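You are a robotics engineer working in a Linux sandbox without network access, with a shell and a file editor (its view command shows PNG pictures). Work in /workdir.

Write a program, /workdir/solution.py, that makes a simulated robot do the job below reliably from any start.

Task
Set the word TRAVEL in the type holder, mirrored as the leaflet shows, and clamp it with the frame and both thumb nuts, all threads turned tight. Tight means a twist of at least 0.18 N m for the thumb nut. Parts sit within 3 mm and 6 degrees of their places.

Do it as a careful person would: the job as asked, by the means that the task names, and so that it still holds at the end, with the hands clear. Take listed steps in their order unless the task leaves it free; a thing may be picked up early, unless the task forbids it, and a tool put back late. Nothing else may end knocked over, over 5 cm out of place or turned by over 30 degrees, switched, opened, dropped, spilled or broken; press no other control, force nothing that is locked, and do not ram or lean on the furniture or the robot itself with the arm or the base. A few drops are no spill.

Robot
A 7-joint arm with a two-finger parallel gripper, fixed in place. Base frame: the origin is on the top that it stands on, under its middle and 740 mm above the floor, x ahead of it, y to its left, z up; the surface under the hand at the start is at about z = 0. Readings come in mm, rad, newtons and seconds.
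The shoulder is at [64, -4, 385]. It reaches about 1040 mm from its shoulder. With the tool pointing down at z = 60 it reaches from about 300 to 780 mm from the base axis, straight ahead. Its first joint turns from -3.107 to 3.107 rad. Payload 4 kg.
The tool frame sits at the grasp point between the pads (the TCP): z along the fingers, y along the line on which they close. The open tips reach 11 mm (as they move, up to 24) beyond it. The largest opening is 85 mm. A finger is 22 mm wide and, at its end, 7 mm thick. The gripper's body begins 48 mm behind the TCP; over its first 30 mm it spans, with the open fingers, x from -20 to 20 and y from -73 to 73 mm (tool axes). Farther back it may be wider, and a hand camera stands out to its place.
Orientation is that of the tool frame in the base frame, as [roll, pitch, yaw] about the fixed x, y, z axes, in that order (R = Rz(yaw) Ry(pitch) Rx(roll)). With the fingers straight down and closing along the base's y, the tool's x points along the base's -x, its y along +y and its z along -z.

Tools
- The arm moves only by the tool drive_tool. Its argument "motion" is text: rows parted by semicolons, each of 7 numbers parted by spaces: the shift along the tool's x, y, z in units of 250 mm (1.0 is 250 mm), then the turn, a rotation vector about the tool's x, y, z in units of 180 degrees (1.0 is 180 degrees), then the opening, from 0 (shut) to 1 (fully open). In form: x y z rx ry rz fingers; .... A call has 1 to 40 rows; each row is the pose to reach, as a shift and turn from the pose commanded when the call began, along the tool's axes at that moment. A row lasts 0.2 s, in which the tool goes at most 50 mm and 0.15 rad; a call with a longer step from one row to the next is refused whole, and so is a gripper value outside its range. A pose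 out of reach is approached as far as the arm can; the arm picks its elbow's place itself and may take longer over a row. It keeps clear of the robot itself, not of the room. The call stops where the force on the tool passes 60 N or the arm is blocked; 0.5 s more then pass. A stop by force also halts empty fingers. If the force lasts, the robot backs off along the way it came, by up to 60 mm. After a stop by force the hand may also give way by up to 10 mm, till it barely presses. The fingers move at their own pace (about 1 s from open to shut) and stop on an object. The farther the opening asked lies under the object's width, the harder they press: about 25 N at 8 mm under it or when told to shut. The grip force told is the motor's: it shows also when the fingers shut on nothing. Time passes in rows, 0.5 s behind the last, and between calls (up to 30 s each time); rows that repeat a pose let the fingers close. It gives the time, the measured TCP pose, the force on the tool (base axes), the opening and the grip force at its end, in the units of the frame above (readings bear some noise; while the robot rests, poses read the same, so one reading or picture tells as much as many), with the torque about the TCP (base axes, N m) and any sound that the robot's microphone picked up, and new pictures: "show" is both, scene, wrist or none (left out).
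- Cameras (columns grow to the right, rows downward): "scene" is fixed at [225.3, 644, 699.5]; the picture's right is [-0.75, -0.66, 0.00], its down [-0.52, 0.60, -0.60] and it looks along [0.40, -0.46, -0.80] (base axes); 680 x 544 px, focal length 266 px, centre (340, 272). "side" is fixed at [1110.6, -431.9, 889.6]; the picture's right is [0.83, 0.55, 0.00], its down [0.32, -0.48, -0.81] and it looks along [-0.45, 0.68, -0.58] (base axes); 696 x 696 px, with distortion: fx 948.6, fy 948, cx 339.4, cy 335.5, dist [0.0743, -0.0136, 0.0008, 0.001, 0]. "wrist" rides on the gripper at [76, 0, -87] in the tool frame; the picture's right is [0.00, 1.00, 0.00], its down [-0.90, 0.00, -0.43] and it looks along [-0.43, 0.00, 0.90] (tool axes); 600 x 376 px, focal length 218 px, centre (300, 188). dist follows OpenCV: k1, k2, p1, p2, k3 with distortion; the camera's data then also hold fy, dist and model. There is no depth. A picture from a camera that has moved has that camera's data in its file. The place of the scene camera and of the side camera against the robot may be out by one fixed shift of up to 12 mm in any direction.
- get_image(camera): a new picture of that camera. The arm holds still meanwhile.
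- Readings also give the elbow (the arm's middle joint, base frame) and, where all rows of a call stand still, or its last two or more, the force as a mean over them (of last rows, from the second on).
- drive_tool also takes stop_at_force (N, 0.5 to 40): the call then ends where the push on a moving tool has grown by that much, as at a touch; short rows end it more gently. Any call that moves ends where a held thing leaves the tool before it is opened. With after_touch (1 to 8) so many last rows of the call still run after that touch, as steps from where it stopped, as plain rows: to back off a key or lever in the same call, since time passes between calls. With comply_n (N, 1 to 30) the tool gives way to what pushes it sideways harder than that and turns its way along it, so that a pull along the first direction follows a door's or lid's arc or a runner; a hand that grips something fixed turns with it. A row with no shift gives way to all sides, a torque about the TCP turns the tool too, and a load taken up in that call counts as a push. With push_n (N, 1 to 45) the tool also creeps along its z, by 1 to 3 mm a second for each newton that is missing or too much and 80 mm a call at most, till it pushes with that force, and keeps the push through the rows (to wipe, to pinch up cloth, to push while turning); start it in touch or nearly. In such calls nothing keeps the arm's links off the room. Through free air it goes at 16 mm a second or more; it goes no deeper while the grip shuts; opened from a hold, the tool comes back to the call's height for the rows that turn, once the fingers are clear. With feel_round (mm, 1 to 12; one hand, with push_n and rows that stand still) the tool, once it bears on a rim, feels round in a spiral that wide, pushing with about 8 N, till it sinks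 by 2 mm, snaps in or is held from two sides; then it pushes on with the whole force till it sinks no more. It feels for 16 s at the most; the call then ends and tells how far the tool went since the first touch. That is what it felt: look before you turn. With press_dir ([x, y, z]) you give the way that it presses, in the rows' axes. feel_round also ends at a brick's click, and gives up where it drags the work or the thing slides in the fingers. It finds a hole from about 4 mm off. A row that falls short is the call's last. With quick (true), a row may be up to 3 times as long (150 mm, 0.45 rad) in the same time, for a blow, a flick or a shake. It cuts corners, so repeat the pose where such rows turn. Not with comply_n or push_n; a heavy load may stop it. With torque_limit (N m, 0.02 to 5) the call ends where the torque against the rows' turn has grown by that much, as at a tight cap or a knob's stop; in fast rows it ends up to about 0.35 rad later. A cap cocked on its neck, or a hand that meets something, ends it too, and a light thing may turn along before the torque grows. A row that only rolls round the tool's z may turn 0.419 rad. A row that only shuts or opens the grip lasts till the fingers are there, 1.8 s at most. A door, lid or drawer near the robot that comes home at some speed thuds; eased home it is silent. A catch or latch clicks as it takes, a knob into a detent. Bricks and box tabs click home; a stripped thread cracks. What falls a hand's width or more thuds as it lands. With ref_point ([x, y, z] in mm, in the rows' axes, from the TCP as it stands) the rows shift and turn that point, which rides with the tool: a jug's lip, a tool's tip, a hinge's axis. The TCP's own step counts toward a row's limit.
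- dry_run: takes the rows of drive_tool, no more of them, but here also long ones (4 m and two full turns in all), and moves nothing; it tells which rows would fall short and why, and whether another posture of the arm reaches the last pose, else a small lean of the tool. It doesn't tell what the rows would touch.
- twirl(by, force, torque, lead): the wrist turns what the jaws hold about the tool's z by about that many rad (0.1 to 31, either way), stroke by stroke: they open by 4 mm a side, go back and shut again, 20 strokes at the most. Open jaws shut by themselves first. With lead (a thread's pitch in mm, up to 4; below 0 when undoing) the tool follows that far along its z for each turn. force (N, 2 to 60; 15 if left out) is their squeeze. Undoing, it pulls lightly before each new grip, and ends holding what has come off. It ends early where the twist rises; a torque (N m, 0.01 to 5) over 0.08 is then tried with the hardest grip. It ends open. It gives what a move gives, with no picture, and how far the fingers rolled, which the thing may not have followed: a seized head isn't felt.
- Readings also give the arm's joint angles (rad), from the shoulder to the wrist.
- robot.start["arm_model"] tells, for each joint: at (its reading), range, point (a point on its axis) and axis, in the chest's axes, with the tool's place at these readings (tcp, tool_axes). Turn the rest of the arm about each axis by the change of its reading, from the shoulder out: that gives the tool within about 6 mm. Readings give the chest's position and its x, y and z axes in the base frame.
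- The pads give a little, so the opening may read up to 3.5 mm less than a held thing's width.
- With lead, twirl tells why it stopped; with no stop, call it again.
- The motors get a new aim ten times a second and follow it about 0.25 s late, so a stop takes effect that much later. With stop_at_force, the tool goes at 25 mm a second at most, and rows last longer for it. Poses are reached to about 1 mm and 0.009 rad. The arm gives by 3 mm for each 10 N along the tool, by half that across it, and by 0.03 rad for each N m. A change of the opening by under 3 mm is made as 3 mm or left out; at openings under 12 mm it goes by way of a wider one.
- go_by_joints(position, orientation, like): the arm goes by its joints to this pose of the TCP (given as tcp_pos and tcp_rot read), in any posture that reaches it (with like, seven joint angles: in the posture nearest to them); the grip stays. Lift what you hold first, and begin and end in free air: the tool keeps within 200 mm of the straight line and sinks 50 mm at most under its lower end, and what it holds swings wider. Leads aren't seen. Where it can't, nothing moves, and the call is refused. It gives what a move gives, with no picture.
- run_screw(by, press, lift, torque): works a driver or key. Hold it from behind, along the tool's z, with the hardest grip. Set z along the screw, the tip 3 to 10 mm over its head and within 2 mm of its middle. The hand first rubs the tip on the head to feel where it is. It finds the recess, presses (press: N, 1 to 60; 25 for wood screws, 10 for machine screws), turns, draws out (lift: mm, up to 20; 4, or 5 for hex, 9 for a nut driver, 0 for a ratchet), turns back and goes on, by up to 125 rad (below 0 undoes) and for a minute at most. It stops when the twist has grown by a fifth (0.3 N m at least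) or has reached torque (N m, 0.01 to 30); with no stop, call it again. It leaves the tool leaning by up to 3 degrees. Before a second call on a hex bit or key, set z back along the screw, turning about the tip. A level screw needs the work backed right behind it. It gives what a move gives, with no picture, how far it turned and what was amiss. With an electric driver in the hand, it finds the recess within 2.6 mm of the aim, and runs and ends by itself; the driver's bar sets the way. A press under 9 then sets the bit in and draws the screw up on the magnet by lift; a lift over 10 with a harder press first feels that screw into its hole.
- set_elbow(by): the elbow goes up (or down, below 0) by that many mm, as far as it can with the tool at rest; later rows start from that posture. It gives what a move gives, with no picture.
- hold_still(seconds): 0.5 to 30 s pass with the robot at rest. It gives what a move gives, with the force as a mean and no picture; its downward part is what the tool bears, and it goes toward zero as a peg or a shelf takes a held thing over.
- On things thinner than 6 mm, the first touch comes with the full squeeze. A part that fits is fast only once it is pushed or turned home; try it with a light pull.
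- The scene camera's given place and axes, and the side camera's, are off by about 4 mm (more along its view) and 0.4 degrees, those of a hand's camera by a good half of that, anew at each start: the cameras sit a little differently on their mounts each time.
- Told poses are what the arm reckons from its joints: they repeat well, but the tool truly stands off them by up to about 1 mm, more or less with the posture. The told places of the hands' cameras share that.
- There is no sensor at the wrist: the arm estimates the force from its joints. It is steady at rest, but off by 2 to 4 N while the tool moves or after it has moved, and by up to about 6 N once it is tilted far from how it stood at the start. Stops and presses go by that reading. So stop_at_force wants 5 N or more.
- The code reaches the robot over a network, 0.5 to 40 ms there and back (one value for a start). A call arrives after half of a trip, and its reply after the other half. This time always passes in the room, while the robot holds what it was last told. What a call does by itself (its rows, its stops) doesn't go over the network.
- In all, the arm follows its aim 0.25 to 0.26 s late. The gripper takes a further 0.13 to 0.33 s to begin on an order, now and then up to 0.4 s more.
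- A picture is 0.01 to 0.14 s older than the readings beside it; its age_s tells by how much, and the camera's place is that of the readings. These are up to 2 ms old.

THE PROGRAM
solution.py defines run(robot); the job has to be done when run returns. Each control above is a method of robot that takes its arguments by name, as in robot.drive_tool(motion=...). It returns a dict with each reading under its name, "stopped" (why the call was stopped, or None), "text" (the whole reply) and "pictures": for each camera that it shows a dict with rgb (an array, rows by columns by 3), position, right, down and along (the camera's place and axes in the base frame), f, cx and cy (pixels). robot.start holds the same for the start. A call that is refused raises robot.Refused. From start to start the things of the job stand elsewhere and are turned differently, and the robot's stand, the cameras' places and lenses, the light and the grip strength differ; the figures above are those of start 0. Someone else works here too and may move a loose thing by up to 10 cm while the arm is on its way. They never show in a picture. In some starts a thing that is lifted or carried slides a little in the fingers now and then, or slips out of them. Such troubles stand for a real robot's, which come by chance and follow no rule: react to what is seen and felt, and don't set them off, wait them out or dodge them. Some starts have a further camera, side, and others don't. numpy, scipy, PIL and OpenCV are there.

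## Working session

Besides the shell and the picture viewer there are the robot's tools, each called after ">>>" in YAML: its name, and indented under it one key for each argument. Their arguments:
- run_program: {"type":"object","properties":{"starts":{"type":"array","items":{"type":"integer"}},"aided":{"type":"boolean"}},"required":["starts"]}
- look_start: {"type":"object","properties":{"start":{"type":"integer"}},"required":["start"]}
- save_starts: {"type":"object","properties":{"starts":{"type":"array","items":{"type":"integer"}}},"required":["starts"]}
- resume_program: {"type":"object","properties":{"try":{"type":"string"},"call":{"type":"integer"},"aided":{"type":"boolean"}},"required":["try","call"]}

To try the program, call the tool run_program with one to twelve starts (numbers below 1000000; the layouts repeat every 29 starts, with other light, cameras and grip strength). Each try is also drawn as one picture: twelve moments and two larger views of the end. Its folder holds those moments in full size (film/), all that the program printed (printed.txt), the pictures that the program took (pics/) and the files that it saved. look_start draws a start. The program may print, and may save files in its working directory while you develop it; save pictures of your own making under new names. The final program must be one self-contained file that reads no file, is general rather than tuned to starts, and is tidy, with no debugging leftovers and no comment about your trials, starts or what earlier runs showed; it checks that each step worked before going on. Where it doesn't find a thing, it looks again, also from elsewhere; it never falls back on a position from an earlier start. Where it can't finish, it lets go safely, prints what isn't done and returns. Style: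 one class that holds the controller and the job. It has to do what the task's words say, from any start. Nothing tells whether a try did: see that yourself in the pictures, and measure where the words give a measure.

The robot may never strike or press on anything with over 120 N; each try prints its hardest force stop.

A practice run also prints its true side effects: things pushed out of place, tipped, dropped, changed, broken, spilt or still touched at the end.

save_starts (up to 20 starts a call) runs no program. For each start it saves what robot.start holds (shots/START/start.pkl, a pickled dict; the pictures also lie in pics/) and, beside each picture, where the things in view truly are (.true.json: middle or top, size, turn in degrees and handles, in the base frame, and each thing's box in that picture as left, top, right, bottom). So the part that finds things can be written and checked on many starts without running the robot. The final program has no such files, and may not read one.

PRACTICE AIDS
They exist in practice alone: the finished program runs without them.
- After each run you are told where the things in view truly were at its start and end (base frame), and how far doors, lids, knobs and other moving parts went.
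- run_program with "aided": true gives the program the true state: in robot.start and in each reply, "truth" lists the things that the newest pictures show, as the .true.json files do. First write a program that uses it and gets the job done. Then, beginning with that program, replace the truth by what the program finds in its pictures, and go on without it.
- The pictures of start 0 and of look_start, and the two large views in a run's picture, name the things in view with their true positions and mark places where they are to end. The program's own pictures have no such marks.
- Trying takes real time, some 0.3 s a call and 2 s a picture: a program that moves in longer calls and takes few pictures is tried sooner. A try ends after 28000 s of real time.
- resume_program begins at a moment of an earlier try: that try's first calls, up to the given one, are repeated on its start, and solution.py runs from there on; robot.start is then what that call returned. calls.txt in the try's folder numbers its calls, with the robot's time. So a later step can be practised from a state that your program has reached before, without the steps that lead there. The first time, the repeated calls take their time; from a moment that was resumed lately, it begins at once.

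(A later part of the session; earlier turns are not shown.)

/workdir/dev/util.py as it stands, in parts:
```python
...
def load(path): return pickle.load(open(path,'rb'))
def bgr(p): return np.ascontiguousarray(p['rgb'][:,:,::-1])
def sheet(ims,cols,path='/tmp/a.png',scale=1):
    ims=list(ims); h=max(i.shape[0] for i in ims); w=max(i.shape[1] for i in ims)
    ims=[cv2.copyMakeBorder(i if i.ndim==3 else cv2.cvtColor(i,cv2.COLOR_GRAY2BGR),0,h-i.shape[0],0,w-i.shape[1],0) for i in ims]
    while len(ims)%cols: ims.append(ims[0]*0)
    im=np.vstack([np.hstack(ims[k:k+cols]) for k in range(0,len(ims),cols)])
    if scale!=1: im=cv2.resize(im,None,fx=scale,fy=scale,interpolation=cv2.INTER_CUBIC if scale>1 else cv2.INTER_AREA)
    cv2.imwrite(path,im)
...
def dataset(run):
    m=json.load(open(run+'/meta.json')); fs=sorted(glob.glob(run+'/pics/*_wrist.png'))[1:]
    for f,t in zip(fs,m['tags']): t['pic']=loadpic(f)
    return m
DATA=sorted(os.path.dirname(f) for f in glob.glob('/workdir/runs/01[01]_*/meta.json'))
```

```bash
cd /workdir && ls start0/pics shots/0 shots/0/pics 2>/dev/null | head -40; python -c "
import sys; sys.path.insert(0,'dev')
from util import *
m=dataset(DATA[0]); print(DATA); print([t['tag'] for t in m['tags']]); print(m['H'])
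for t in m['things']: print(t)
sheet([bgr(t['pic']) for t in m['tags'][:12]],3)
"; cat start0/pics/000_scene.json; cat start0/pics/000_wrist.json
```

```text
shots/0:
pics
start.pkl

shots/0/pics:
000_scene.json
000_scene.png
000_scene.true.json
000_side.json
000_side.png
000_side.true.json
000_wrist.json
000_wrist.png
000_wrist.true.json

start0/pics:
000_scene.json
000_scene.png
000_side.json
000_side.png
000_wrist.json
000_wrist.png
['/workdir/runs/010_start0', '/workdir/runs/010_start17', '/workdir/runs/010_start28', '/workdir/runs/011_start11', '/workdir/runs/011_start2', '/workdir/runs/011_start21', '/workdir/runs/011_start23', '/workdir/runs/011_start4', '/workdir/runs/011_start43', '/workdir/runs/011_start5', '/workdir/runs/011_start7', '/workdir/runs/011_start8']
['overview', 'overview', 'leaflet', 'leaflet', 'survey', 'survey', 'survey', 'survey', 'calib', 'calib', 'calib', 'close', 'close', 'close', 'close', 'close', 'close', 'close', 'close', 'close', 'close', 'close', 'close', 'close', 'close', 'close', 'close', 'close', 'close', 'close', 'close', 'close', 'close', 'close', 'close']
[455.0, 500.0, 90]
{'name': 'letter t sort', 'centre': [399.0, 274.0, 18.0], 'size': [16.0, 20.0, 23.0], 'yaw': 42.0, 'tilt': 0, 'foot_top_z': [6.0, 29.0]}
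{'name': 'letter r sort', 'centre': [326.0, 181.0, 12.0], 'size': [16.0, 20.0, 23.0], 'yaw': -38.0, 'tilt': 0, 'foot_top_z': [0.0, 23.0]}
{'name': 'letter a sort', 'centre': [417.0, 318.0, 18.0], 'size': [16.0, 20.0, 23.0], 'yaw': 148.0, 'tilt': 0, 'foot_top_z': [6.0, 29.0]}
{'name': 'letter v sort', 'centre': [620.0, 317.0, 12.0], 'size': [16.0, 20.0, 23.0], 'yaw': 46.0, 'tilt': 0, 'foot_top_z': [0.0, 23.0]}
{'name': 'letter e sort', 'centre': [494.0, 155.0, 12.0], 'size': [16.0, 20.0, 23.0], 'yaw': -124.0, 'tilt': 0, 'foot_top_z': [0.0, 23.0]}
{'name': 'letter l sort', 'centre': [609.0, 396.0, 12.0], 'size': [16.0, 20.0, 23.0], 'yaw': -117.0, 'tilt': 0, 'foot_top_z': [0.0, 23.0]}
{'name': 'clamp frame', 'centre': [570.0, 569.0, 13.0], 'size': [220.0, 36.0, 26.0], 'yaw': -89.0, 'tilt': 0, 'foot_top_z': [0.0, 26.0]}
{'name': 'thumb nut', 'centre': [581.0, 745.0, 7.0], 'size': [26.0, 26.0, 14.0], 'yaw': 125.0, 'tilt': 0, 'foot_top_z': [0.0, 14.0]}
{'name': 'thumb nut', 'centre': [537.0, 384.0, 7.0], 'size': [26.0, 26.0, 14.0], 'yaw': -149.0, 'tilt': 0, 'foot_top_z': [0.0, 14.0]}
{'name': 'knobbed cover', 'centre': [335.0, 85.0, 9.0], 'size': [58.0, 49.0, 18.0], 'yaw': -90.0, 'tilt': 0, 'foot_top_z': [0.0, 18.0]}
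{'name': 'long divider', 'centre': [275.0, -5.0, 19.0], 'size': [258.0, 4.0, 28.0], 'yaw': 0.0, 'tilt': 0, 'foot_top_z': [5.0, 33.0]}
{'name': 'cross divider', 'centre': [275.0, -45.0, 19.0], 'size': [135.0, 4.0, 28.0], 'yaw': 0.0, 'tilt': 0, 'foot_top_z': [5.0, 33.0]}
{'name': 'cross divider', 'centre': [275.0, -85.0, 19.0], 'size': [135.0, 4.0, 28.0], 'yaw': 0.0, 'tilt': 0, 'foot_top_z': [5.0, 33.0]}
{'name': 'divider rest', 'centre': [275.0, -65.0, 7.0], 'size': [150.0, 90.0, 14.0], 'yaw': -90.0, 'tilt': 0, 'foot_top_z': [0.0, 14.0]}
{'name': 'cross divider', 'centre': [275.0, -125.0, 19.0], 'size': [135.0, 4.0, 28.0], 'yaw': 0.0, 'tilt': 0, 'foot_top_z': [5.0, 33.0]}
{'name': 'type board', 'centre': [480.0, 285.0, 5.0], 'size': [112.0, 250.0, 9.0], 'yaw': 90.0, 'tilt': 0, 'foot_top_z': [0.0, 9.0]}
{'name': 'letter k sort', 'centre': [564.0, 309.0, 18.0], 'size': [16.0, 20.0, 23.0], 'yaw': 90.0, 'tilt': 0, 'foot_top_z': [6.0, 29.0]}
{'name': 'watch cushion', 'centre': [305.0, -623.0, 19.0], 'size': [53.0, 72.0, 37.0], 'yaw': -90.0, 'tilt': 0, 'foot_top_z': [0.0, 37.0]}
{'name': 'leaflet', 'centre': [201.0, 493.0, 133.0], 'size': [420.0, 193.0, 265.0], 'yaw': 93.0, 'tilt': 0, 'foot_top_z': [0.0, 265.0]}
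{'name': 'letter f sort', 'centre': [452.0, 309.0, 18.0], 'size': [16.0, 20.0, 23.0], 'yaw': 90.0, 'tilt': 0, 'foot_top_z': [6.0, 29.0]}
{'name': 'stud box', 'centre': [255.0, 85.0, 10.0], 'size': [58.0, 49.0, 20.0], 'yaw': -90.0, 'tilt': 0, 'foot_top_z': [0.0, 20.0]}
{'name': 'cufflink pad', 'centre': [175.0, 85.0, 13.0], 'size': [58.0, 49.0, 26.0], 'yaw': -90.0, 'tilt': 0, 'foot_top_z': [0.0, 26.0]}
{"position": [225.3, 644.0, 699.5], "right": [-0.7542, -0.6566, 0.0], "down": [-0.5235, 0.6013, -0.6037], "along": [0.3964, -0.4553, -0.7972], "f": 265.9, "cx": 340.0, "cy": 272.0, "age_s": 0.039}{"position": [467.3, 0.5, 416.3], "right": [-0.0007, 1.0, 0.0007], "down": [0.9029, 0.0004, 0.4298], "along": [0.4298, 0.001, -0.9029], "f": 218.4, "cx": 300.0, "cy": 188.0, "age_s": 0.032}
```

View /tmp/a.png

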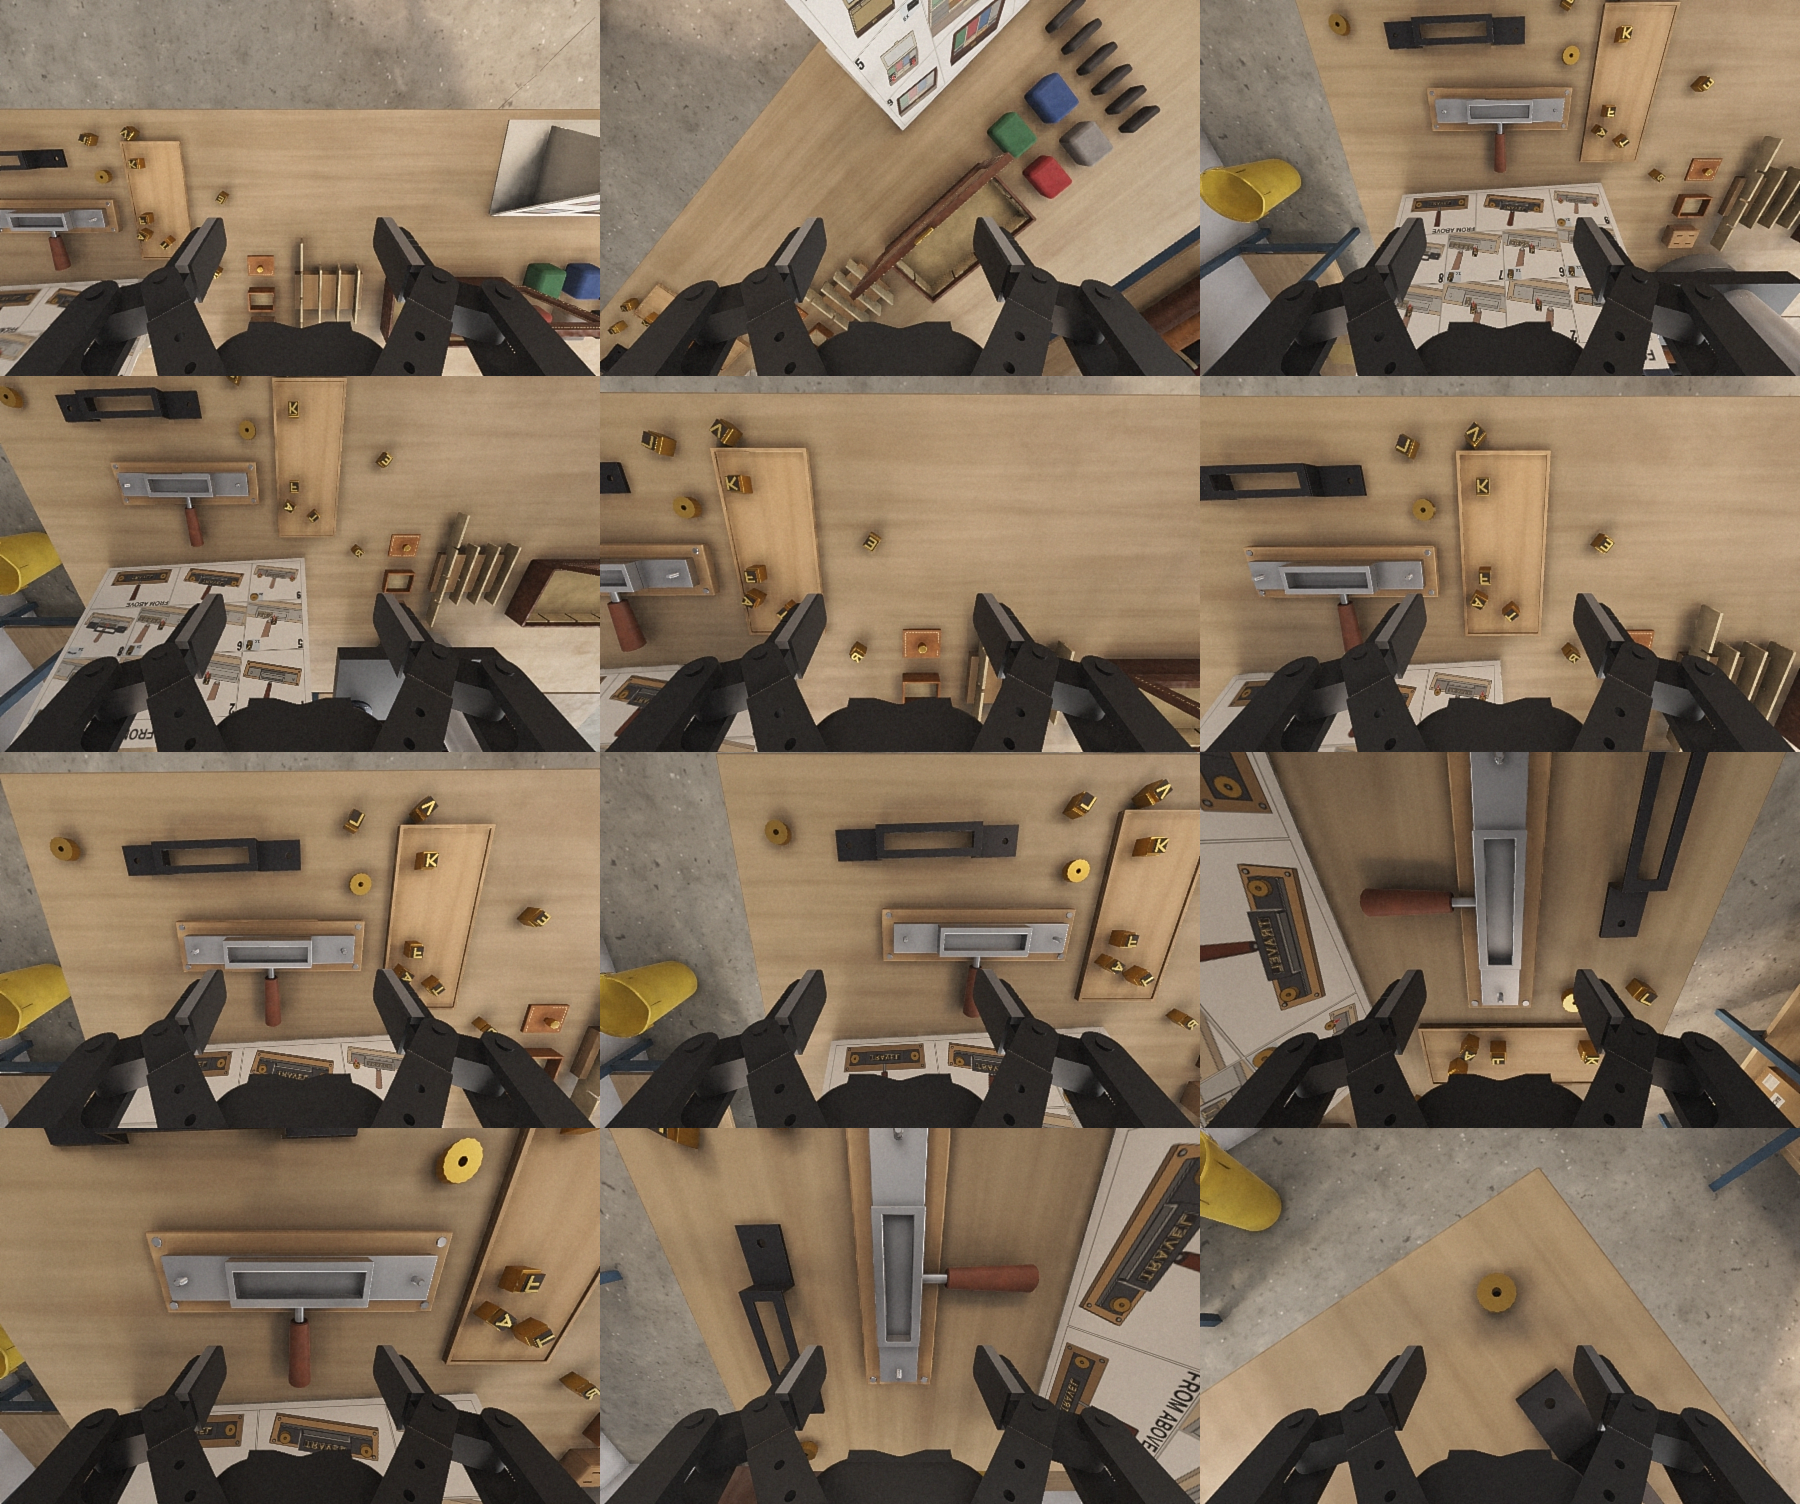

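View /workdir/start0/pics/000_scene.png

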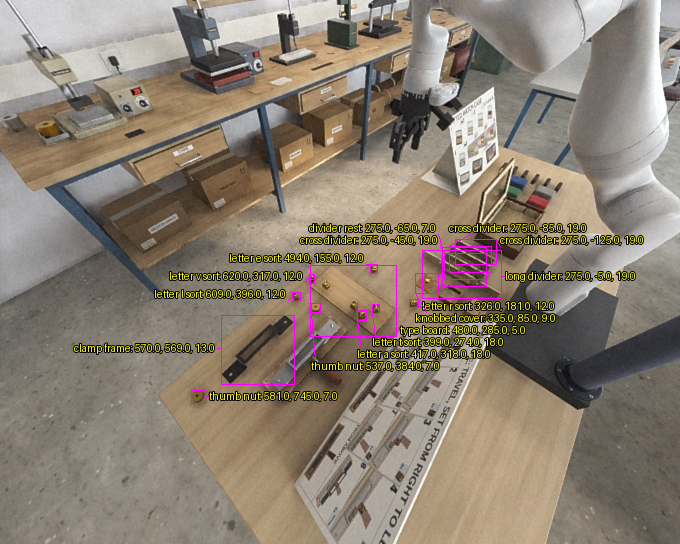

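```bash
cd /workdir && cat shots/0/pics/000_scene.true.json | head -c 900; echo; cat > dev/layouts.py <<'EOF'
import json,glob,numpy as np,cv2,pickle
def things(s):
    T={}
    for f in glob.glob(f'/workdir/shots/{s}/pics/*.true.json'):
        d=json.load(open(f)); d=d['things'] if isinstance(d,dict) else d
        for x in d: T[(x['name'],tuple(np.round(np.array(x['centre'][:2])/3)))]=x
    return list(T.values())
def holder(T):
    b=[t for t in T if t['name']=='type board'][0]
    hy=min((0,45,90),key=lambda y:abs(b['yaw']-y)); a=np.radians(hy); u=np.array([np.cos(a),np.sin(a)]); v=np.array([-u[1],u[0]])
    cands={90:[(455,500),(455,400)],45:[(569.2,-73.6),(604.5,-38.2),(639.9,-2.9),(533.8,-108.9),(675.2,32.5),(392.4,527.5)],0:[(450,-455)]}[hy]
    H=min((np.array(x,float) for x in cands),key=lambda h:np.linalg.norm(h-215*u-25*v-b['centre'][:2]))
    return H,hy,u,v
STARTS=[s for s in range(29) if s!=14]+[43]
if __name__=='__main__':
    import sys; sys.path.insert(0,'dev')
    from util import sheet
    ims=[]
    for s in STARTS:
        T=things(s); H,hy,u,v=holder(T); k=.36
        im=np.full((330,400,3),235,np.uint8)
        def px(p):
            d=np.asarray(p,float)[...,:2]-H; return np.stack([250+k*d@u,150-k*d@v],-1).round().astype(np.int32)
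        def box(c,sz,yaw,col,th=1):
            a=np.radians(yaw); e=np.array([np.cos(a),np.sin(a)]); f=np.array([-e[1],e[0]])
            P=np.array([np.array(c[:2])+i*e*sz[0]/2+j*f*sz[1]/2 for i,j in((-1,-1),(1,-1),(1,1),(-1,1))])
            cv2.polylines(im,[px(P)],True,col,th) if th>0 else cv2.fillPoly(im,[px(P)],col)
        box(H,(250,74),hy,(90,90,90)); box(H+80*v,(22,80),hy,(0,0,200),-1)
        cv2.circle(im,tuple(px([60,0]).tolist()),int(50*k),(0,0,0),2); cv2.circle(im,tuple(px([60,0]).tolist()),int(720*k),(255,170,170),1);cv2.circle(im,tuple(px([60,0]).tolist()),int(250*k),(255,170,170),1)
        for t in T:
            n=t['name']
            if 'sort' in n: box(t['centre'],t['size'],t['yaw'],(0,140,200),-1); cv2.putText(im,n[7].upper()+('*' if t['tilt'] else ''),tuple((px(t['centre'])+[3,-3]).tolist()),0,.35,(0,0,0))
            elif 'nut' in n: cv2.circle(im,tuple(px(t['centre']).tolist()),5,(0,160,0),-1)
            elif 'frame' in n: box(t['centre'],t['size'],t['yaw'],(0,0,0),-1)
            elif n in('type board','leaflet'): box(t['centre'],t['size'],t['yaw'],(200,0,0))
            else: box(t['centre'],t['size'],t['yaw'],(180,100,180))
        cv2.putText(im,str(s),(5,20),0,.6,(0,0,0),2); cv2.rectangle(im,(0,0),(399,329),(0,0,0)); ims.append(im)
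    sheet(ims,5)
EOF
python dev/layouts.py
```

```text
{"time_s": 0.0, "things": [{"name": "letter t sort", "centre": [399.0, 274.0, 18.0], "size": [16.0, 20.0, 23.0], "yaw": 42.0, "tilt": 0, "foot_top_z": [6.0, 29.0], "box": [372, 304, 379, 313]}, {"name": "letter r sort", "centre": [326.0, 181.0, 12.0], "size": [16.0, 20.0, 23.0], "yaw": -38.0, "tilt": 0, "foot_top_z": [0.0, 23.0], "box": [409, 299, 418, 307]}, {"name": "letter a sort", "centre": [417.0, 318.0, 18.0], "size": [16.0, 20.0, 23.0], "yaw": 148.0, "tilt": 0, "foot_top_z": [6.0, 29.0], "box": [357, 310, 366, 320]}, {"name": "letter v sort", "centre": [620.0, 317.0, 12.0], "size": [16.0, 20.0, 23.0], "yaw": 46.0, "tilt": 0, "foot_top_z": [0.0, 23.0], "box": [309, 274, 314, 283]}, {"name": "letter e sort", "centre": [494.0, 155.0, 12.0], "size": [16.0, 20.0, 23.0], "yaw": -124.0, "tilt": 0, "foot_top_z": [0.0, 23.0], "box": [370, 264, 377, 273]}, {"name": "letter l sort", "centre"Traceback (most recent call last):
  File "/workdir/dev/layouts.py", line 20, in <module>
    T=things(s); H,hy,u,v=holder(T); k=.36
                          ~~~~~~^^^
  File "/workdir/dev/layouts.py", line 9, in holder
    b=[t for t in T if t['name']=='type board'][0]
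      ~~~~~~~~~~~~~~~~~~~~~~~~~~~~~~~~~~~~~~~~~^^^
IndexError: list index out of range
```

View /tmp/a.png

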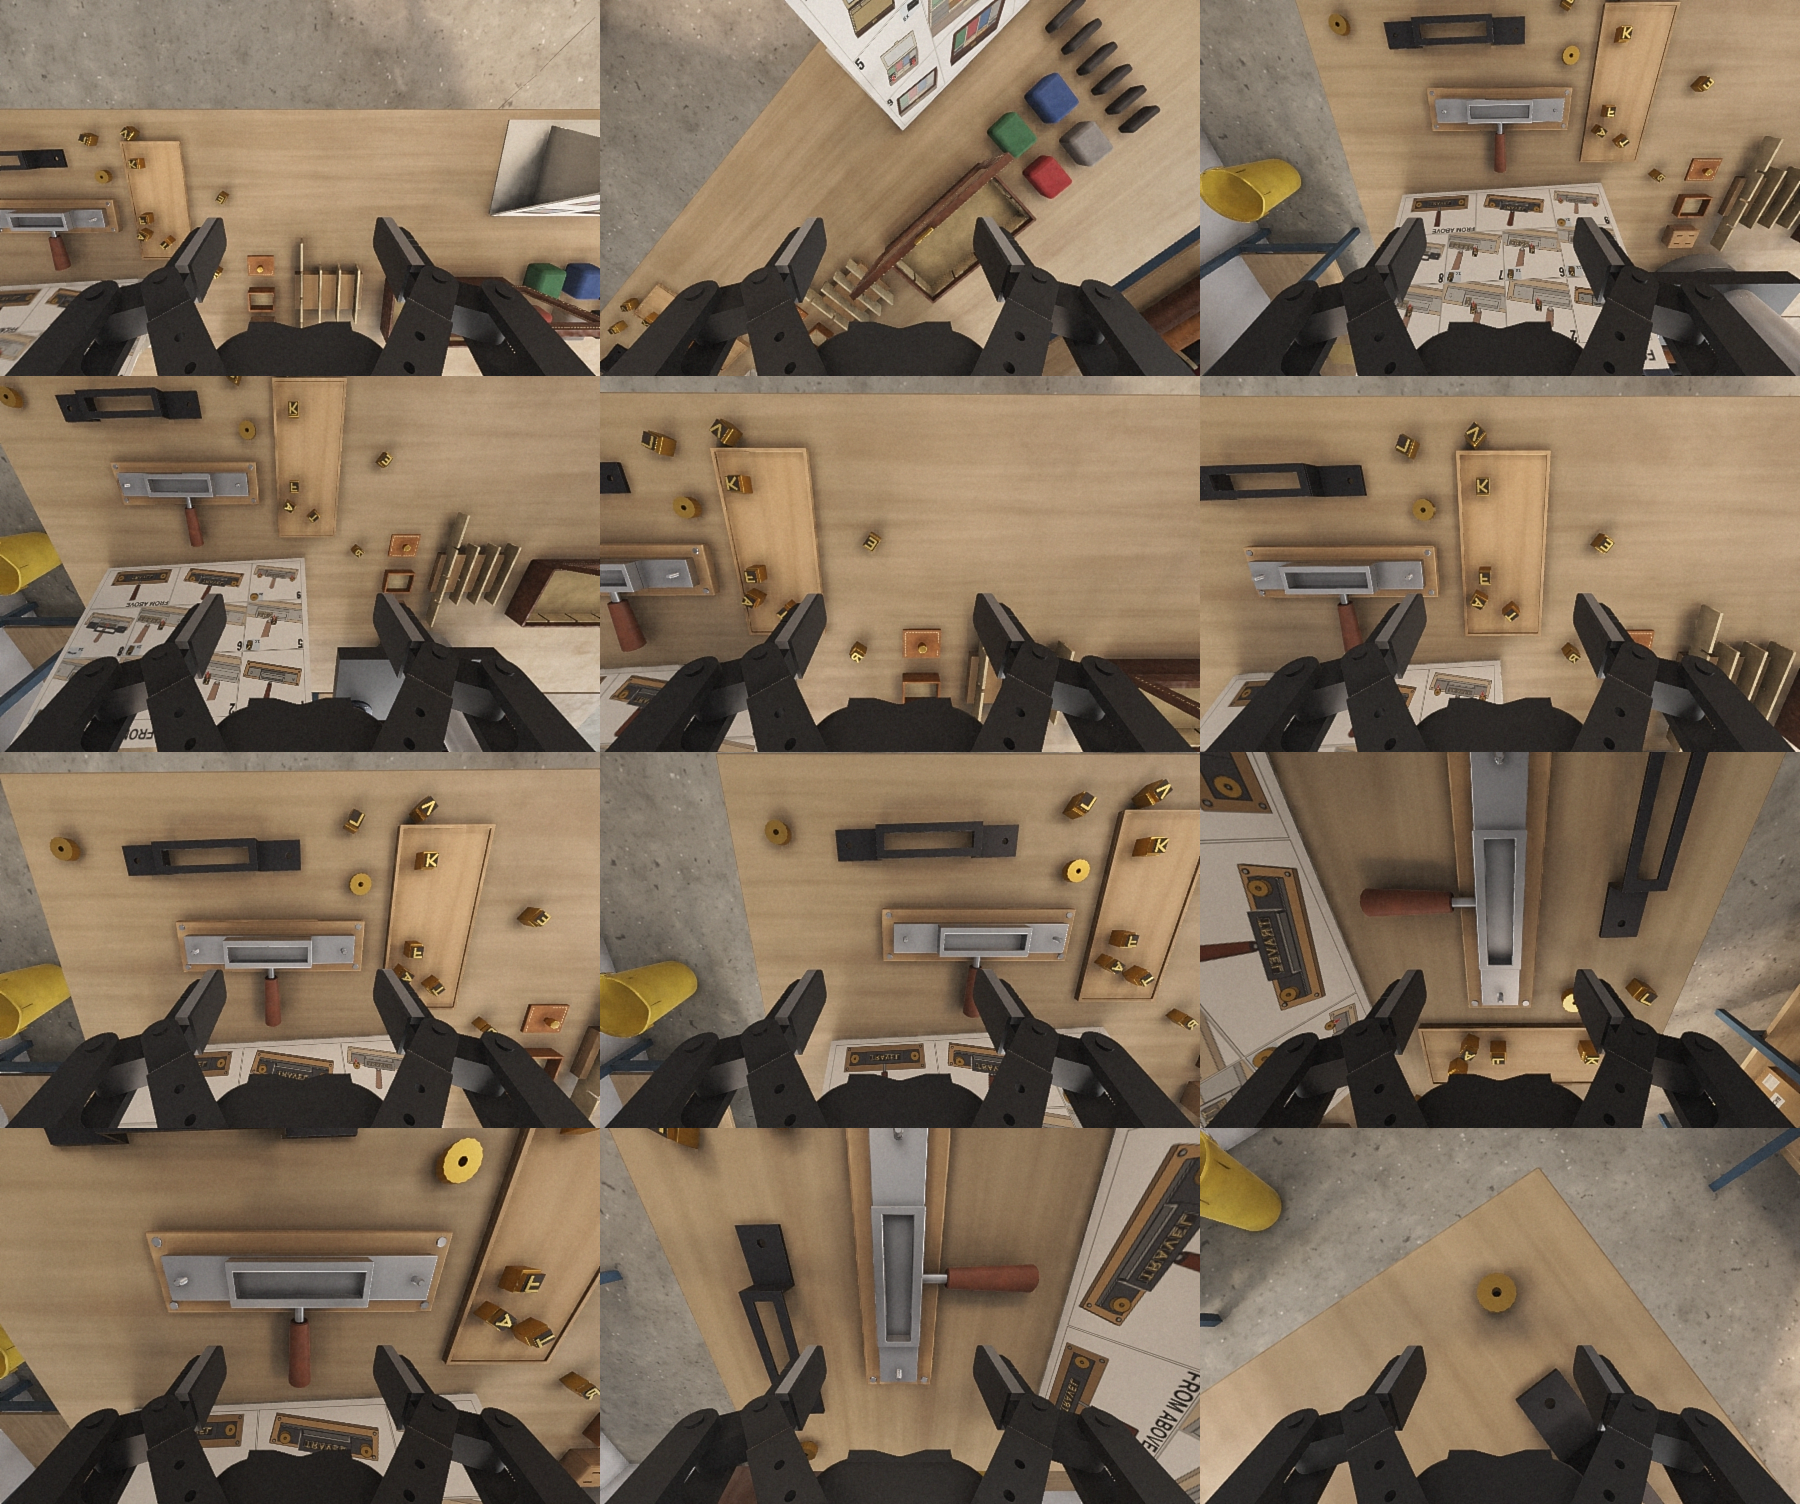

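```bash
cd /workdir && python - <<'EOF'
import re
s=open('dev/layouts.py').read()
s=s.replace("""    b=[t for t in T if t['name']=='type board'][0]
""","""    b=[t for t in T if t['name']=='type board']
    if not b:
        k=[t for t in T if t['name'] in('letter f sort','letter k sort')]
        b=[dict(yaw=k[0]['yaw'],centre=np.mean([t['centre'] for t in k],0))]
    b=b[0]
""")
open('dev/layouts.py','w').write(s)
EOF
python dev/layouts.py && echo ok
```

```text
Traceback (most recent call last):
  File "/workdir/dev/layouts.py", line 24, in <module>
    T=things(s); H,hy,u,v=holder(T); k=.36
                          ~~~~~~^^^
  File "/workdir/dev/layouts.py", line 12, in holder
    b=[dict(yaw=k[0]['yaw'],centre=np.mean([t['centre'] for t in k],0))]
                ~^^^
IndexError: list index out of range
```

```bash
cd /workdir && python - <<'EOF'
import sys; sys.path.insert(0,'dev')
from layouts import *
for s in STARTS:
    T=things(s); n=[t['name'] for t in T]
    print(s, 'board' if 'type board' in n else '-', sum('sort' in x for x in n), sum('nut' in x for x in n), 'clamp frame' in n, n.count('leaflet'), len(glob.glob(f'shots/{s}/pics/*side.png')), end=' | ')
EOF
```

```text
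0 board 6 2 True 0 1 | 1 board 8 2 True 1 1 | 2 board 8 2 True 1 1 | 3 board 8 2 True 0 1 | 4 board 8 2 True 0 1 | 5 board 8 2 True 1 1 | 6 - 6 2 True 1 1 | 7 board 7 2 True 1 1 | 8 board 7 2 True 1 1 | 9 - 6 2 True 1 1 | 10 board 8 2 True 1 1 | 11 board 8 2 True 1 1 | 12 - 6 2 True 0 1 | 13 board 8 2 True 0 1 | 15 board 8 2 True 1 1 | 16 board 8 2 True 1 1 | 17 board 8 2 True 0 1 | 18 board 8 2 True 1 1 | 19 - 6 2 True 1 1 | 20 board 8 2 True 0 1 | 21 board 8 2 True 0 1 | 22 board 8 2 True 1 1 | 23 board 8 2 True 1 1 | 24 - 7 2 True 1 1 | 25 - 6 2 True 1 1 | 26 board 8 2 True 0 1 | 27 board 8 2 True 1 1 | 28 - 6 2 True 0 1 | 43 - 7 2 True 1 1 | 
```

```bash
cd /workdir && python - <<'EOF'
s=open('dev/layouts.py').read()
a=s.index("def holder(T):"); b=s.index("STARTS=")
s=s[:a]+'''CANDS=[((455,500),90),((455,400),90),((450,-455),0)]+[(c,45) for c in [(569.2,-73.6),(604.5,-38.2),(639.9,-2.9),(533.8,-108.9),(675.2,32.5),(392.4,527.5)]]
def holder(T):
    best=None
    for H,hy in CANDS:
        H=np.array(H,float); a=np.radians(hy); u=np.array([np.cos(a),np.sin(a)]); v=np.array([-u[1],u[0]]); c=0
        for t in T:
            p=np.array(t['centre'][:2])
            if t['name']=='type board': c+=10*np.linalg.norm(H-215*u-25*v-p)
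            if t['name']=='leaflet': c+=min(400,np.linalg.norm(H-40*u+255*v-p))+5*min(40,abs(t['yaw']-hy))
            if t['name']=='clamp frame': c+=np.linalg.norm(H+50*u-120*v-p)+5*abs((t['yaw']-hy+90)%180-90)
        if best is None or c<best[0]: best=(c,H,hy,u,v)
    return best[1:]
'''+s[b:]
open('dev/layouts.py','w').write(s)
EOF
python dev/layouts.py && echo ok
```

```text
ok
```

View /tmp/a.png

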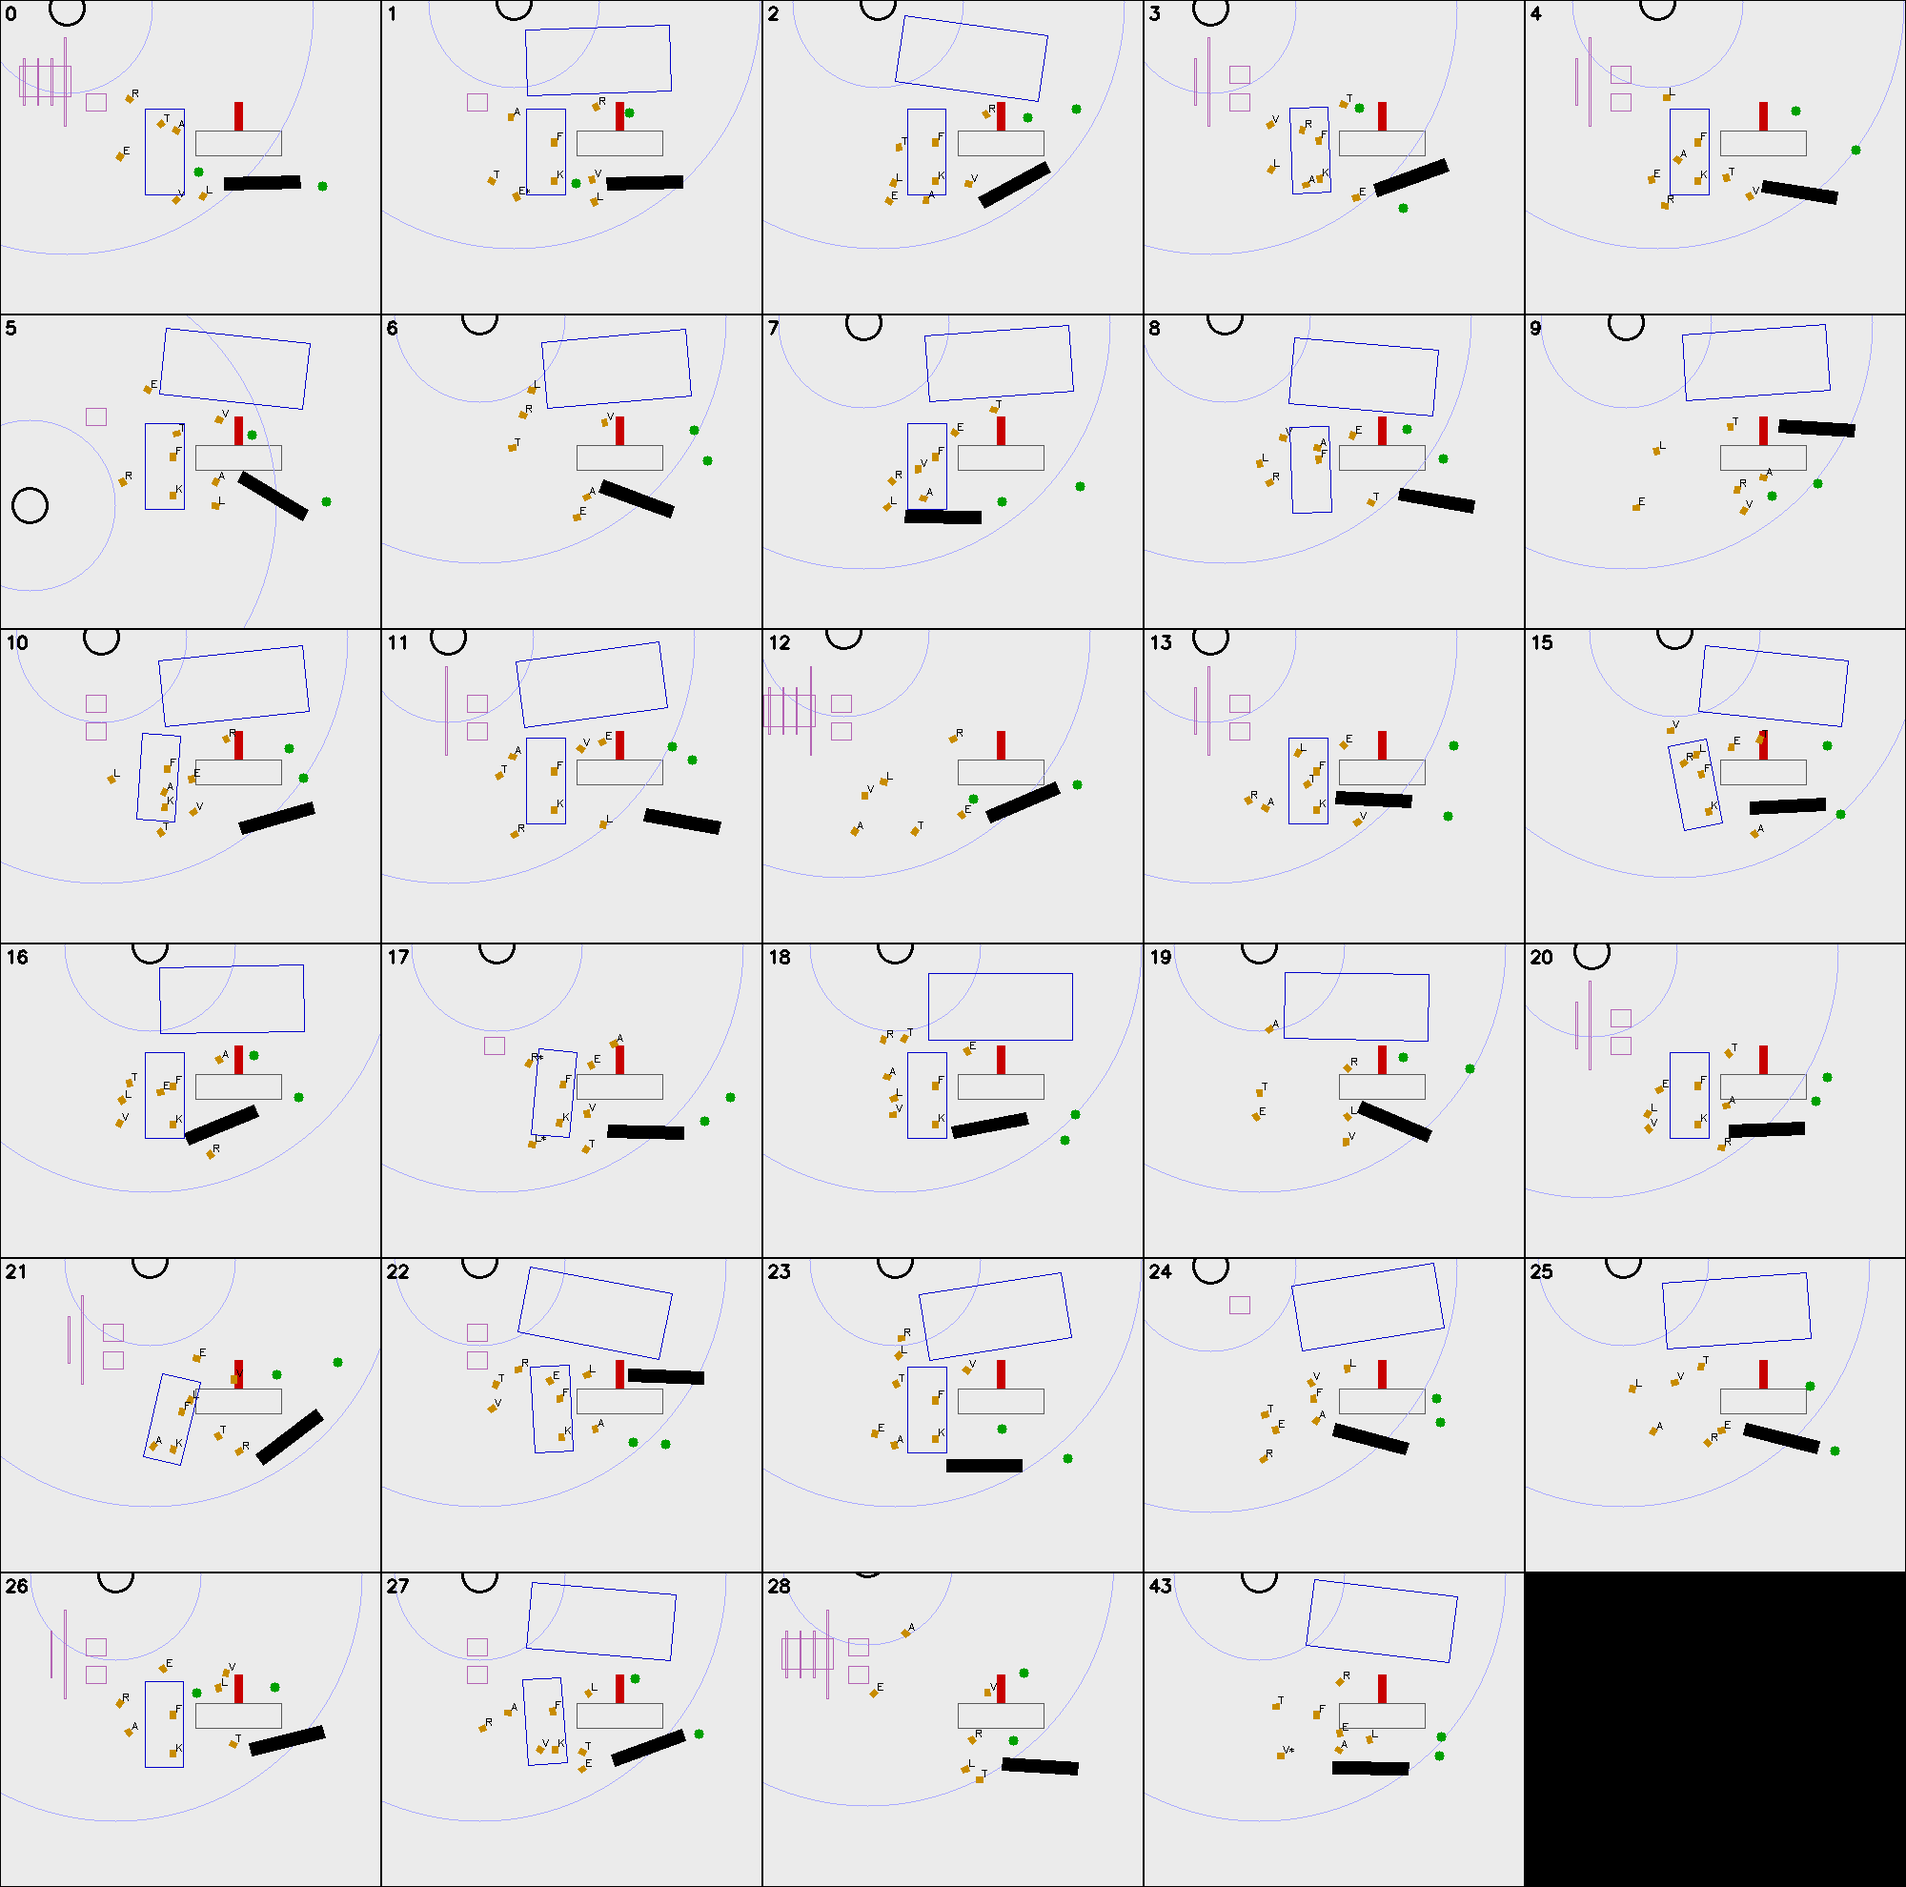

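```bash
cd /workdir && python - <<'EOF'
import pickle,glob,numpy as np,json
S=set()
for f in sorted(glob.glob('shots/*/start.pkl')):
    d=pickle.load(open(f,'rb')); p=d['pictures']['wrist']
    S.add((tuple(sorted(p)),p['f'],p['rgb'].shape,tuple(np.round(d['chest position'],0)),tuple(np.round(d['arm_model']['joints'][1]['point'],-1)) if 'joints' in d['arm_model'] else None))
for s in S: print(s)
print(d.keys()); print(d['arm_model']); print(d['text'][:600])
EOF
```

```text
(('age_s', 'along', 'cx', 'cy', 'down', 'f', 'position', 'rgb', 'right'), 218.4, (376, 600, 3), (np.float64(0.0), np.float64(-0.0), np.float64(385.0)), None)
dict_keys(['stopped', 'text', 't', 'tcp_pos', 'tcp_rot', 'wrist_force', 'moment', 'gripper_width', 'gripper_force', 'joint angles', 'elbow', 'chest position', 'chest axes', 'pictures', 'arm_model'])
{'at': [1.23046, 0.35762, -0.08517, 1.57708, 0.03246, 1.20847, 1.81671], 'range': [[-3.05433, 3.05433], [-2.19911, 2.19911], [-3.05433, 3.05433], [0.03491, 2.53073], [-3.05433, 3.05433], [-2.04204, 2.04204], [-3.05433, 3.05433]], 'point': [[60.0, 0.0, -128.3], [65.1, -1.8, 0.0], [95.7, 65.5, 197.1], [114.1, 136.6, 394.4], [156.0, 327.1, 320.6], [180.3, 423.1, 283.0], [180.2, 423.1, 115.6]], 'axis': [[0.0, 0.0, 1.0], [-0.9426, 0.3339, 0.0], [-0.1169, -0.33, -0.9367], [-0.9658, 0.2575, 0.0298], [-0.2307, -0.9061, 0.3548], [-0.9691, 0.2465, -0.0005], [-0.0004, 0.0005, 1.0]], 'slides': [False, False, False, False, False, False, False], 'tcp': [180.3, 423.0, -26.5], 'tool_axes': [[-1.0, 0.0032, -0.0004], [0.0032, 1.0, -0.0005], [0.0004, -0.0005, -1.0]]}
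t: 0.0
tcp_pos: [180.4, 422.9, 358.4]
tcp_rot: [-3.141, 0.0, 3.138]
wrist_force: [0.0, 0.0, 0.0]
moment: [0.0, 0.0, 0.0]
gripper_width: 85.2
gripper_force: 0.2
joint angles: [1.23, 0.358, -0.086, 1.578, 0.033, 1.208, 1.817]
elbow: [113.9, 137.0, 778.8]
chest position: [-0.0, -0.0, 384.6]
chest axes: [[1.0, -0.0004, 0.0], [0.0004, 1.0, 0.0], [0.0, 0.0, 1.0]]
```

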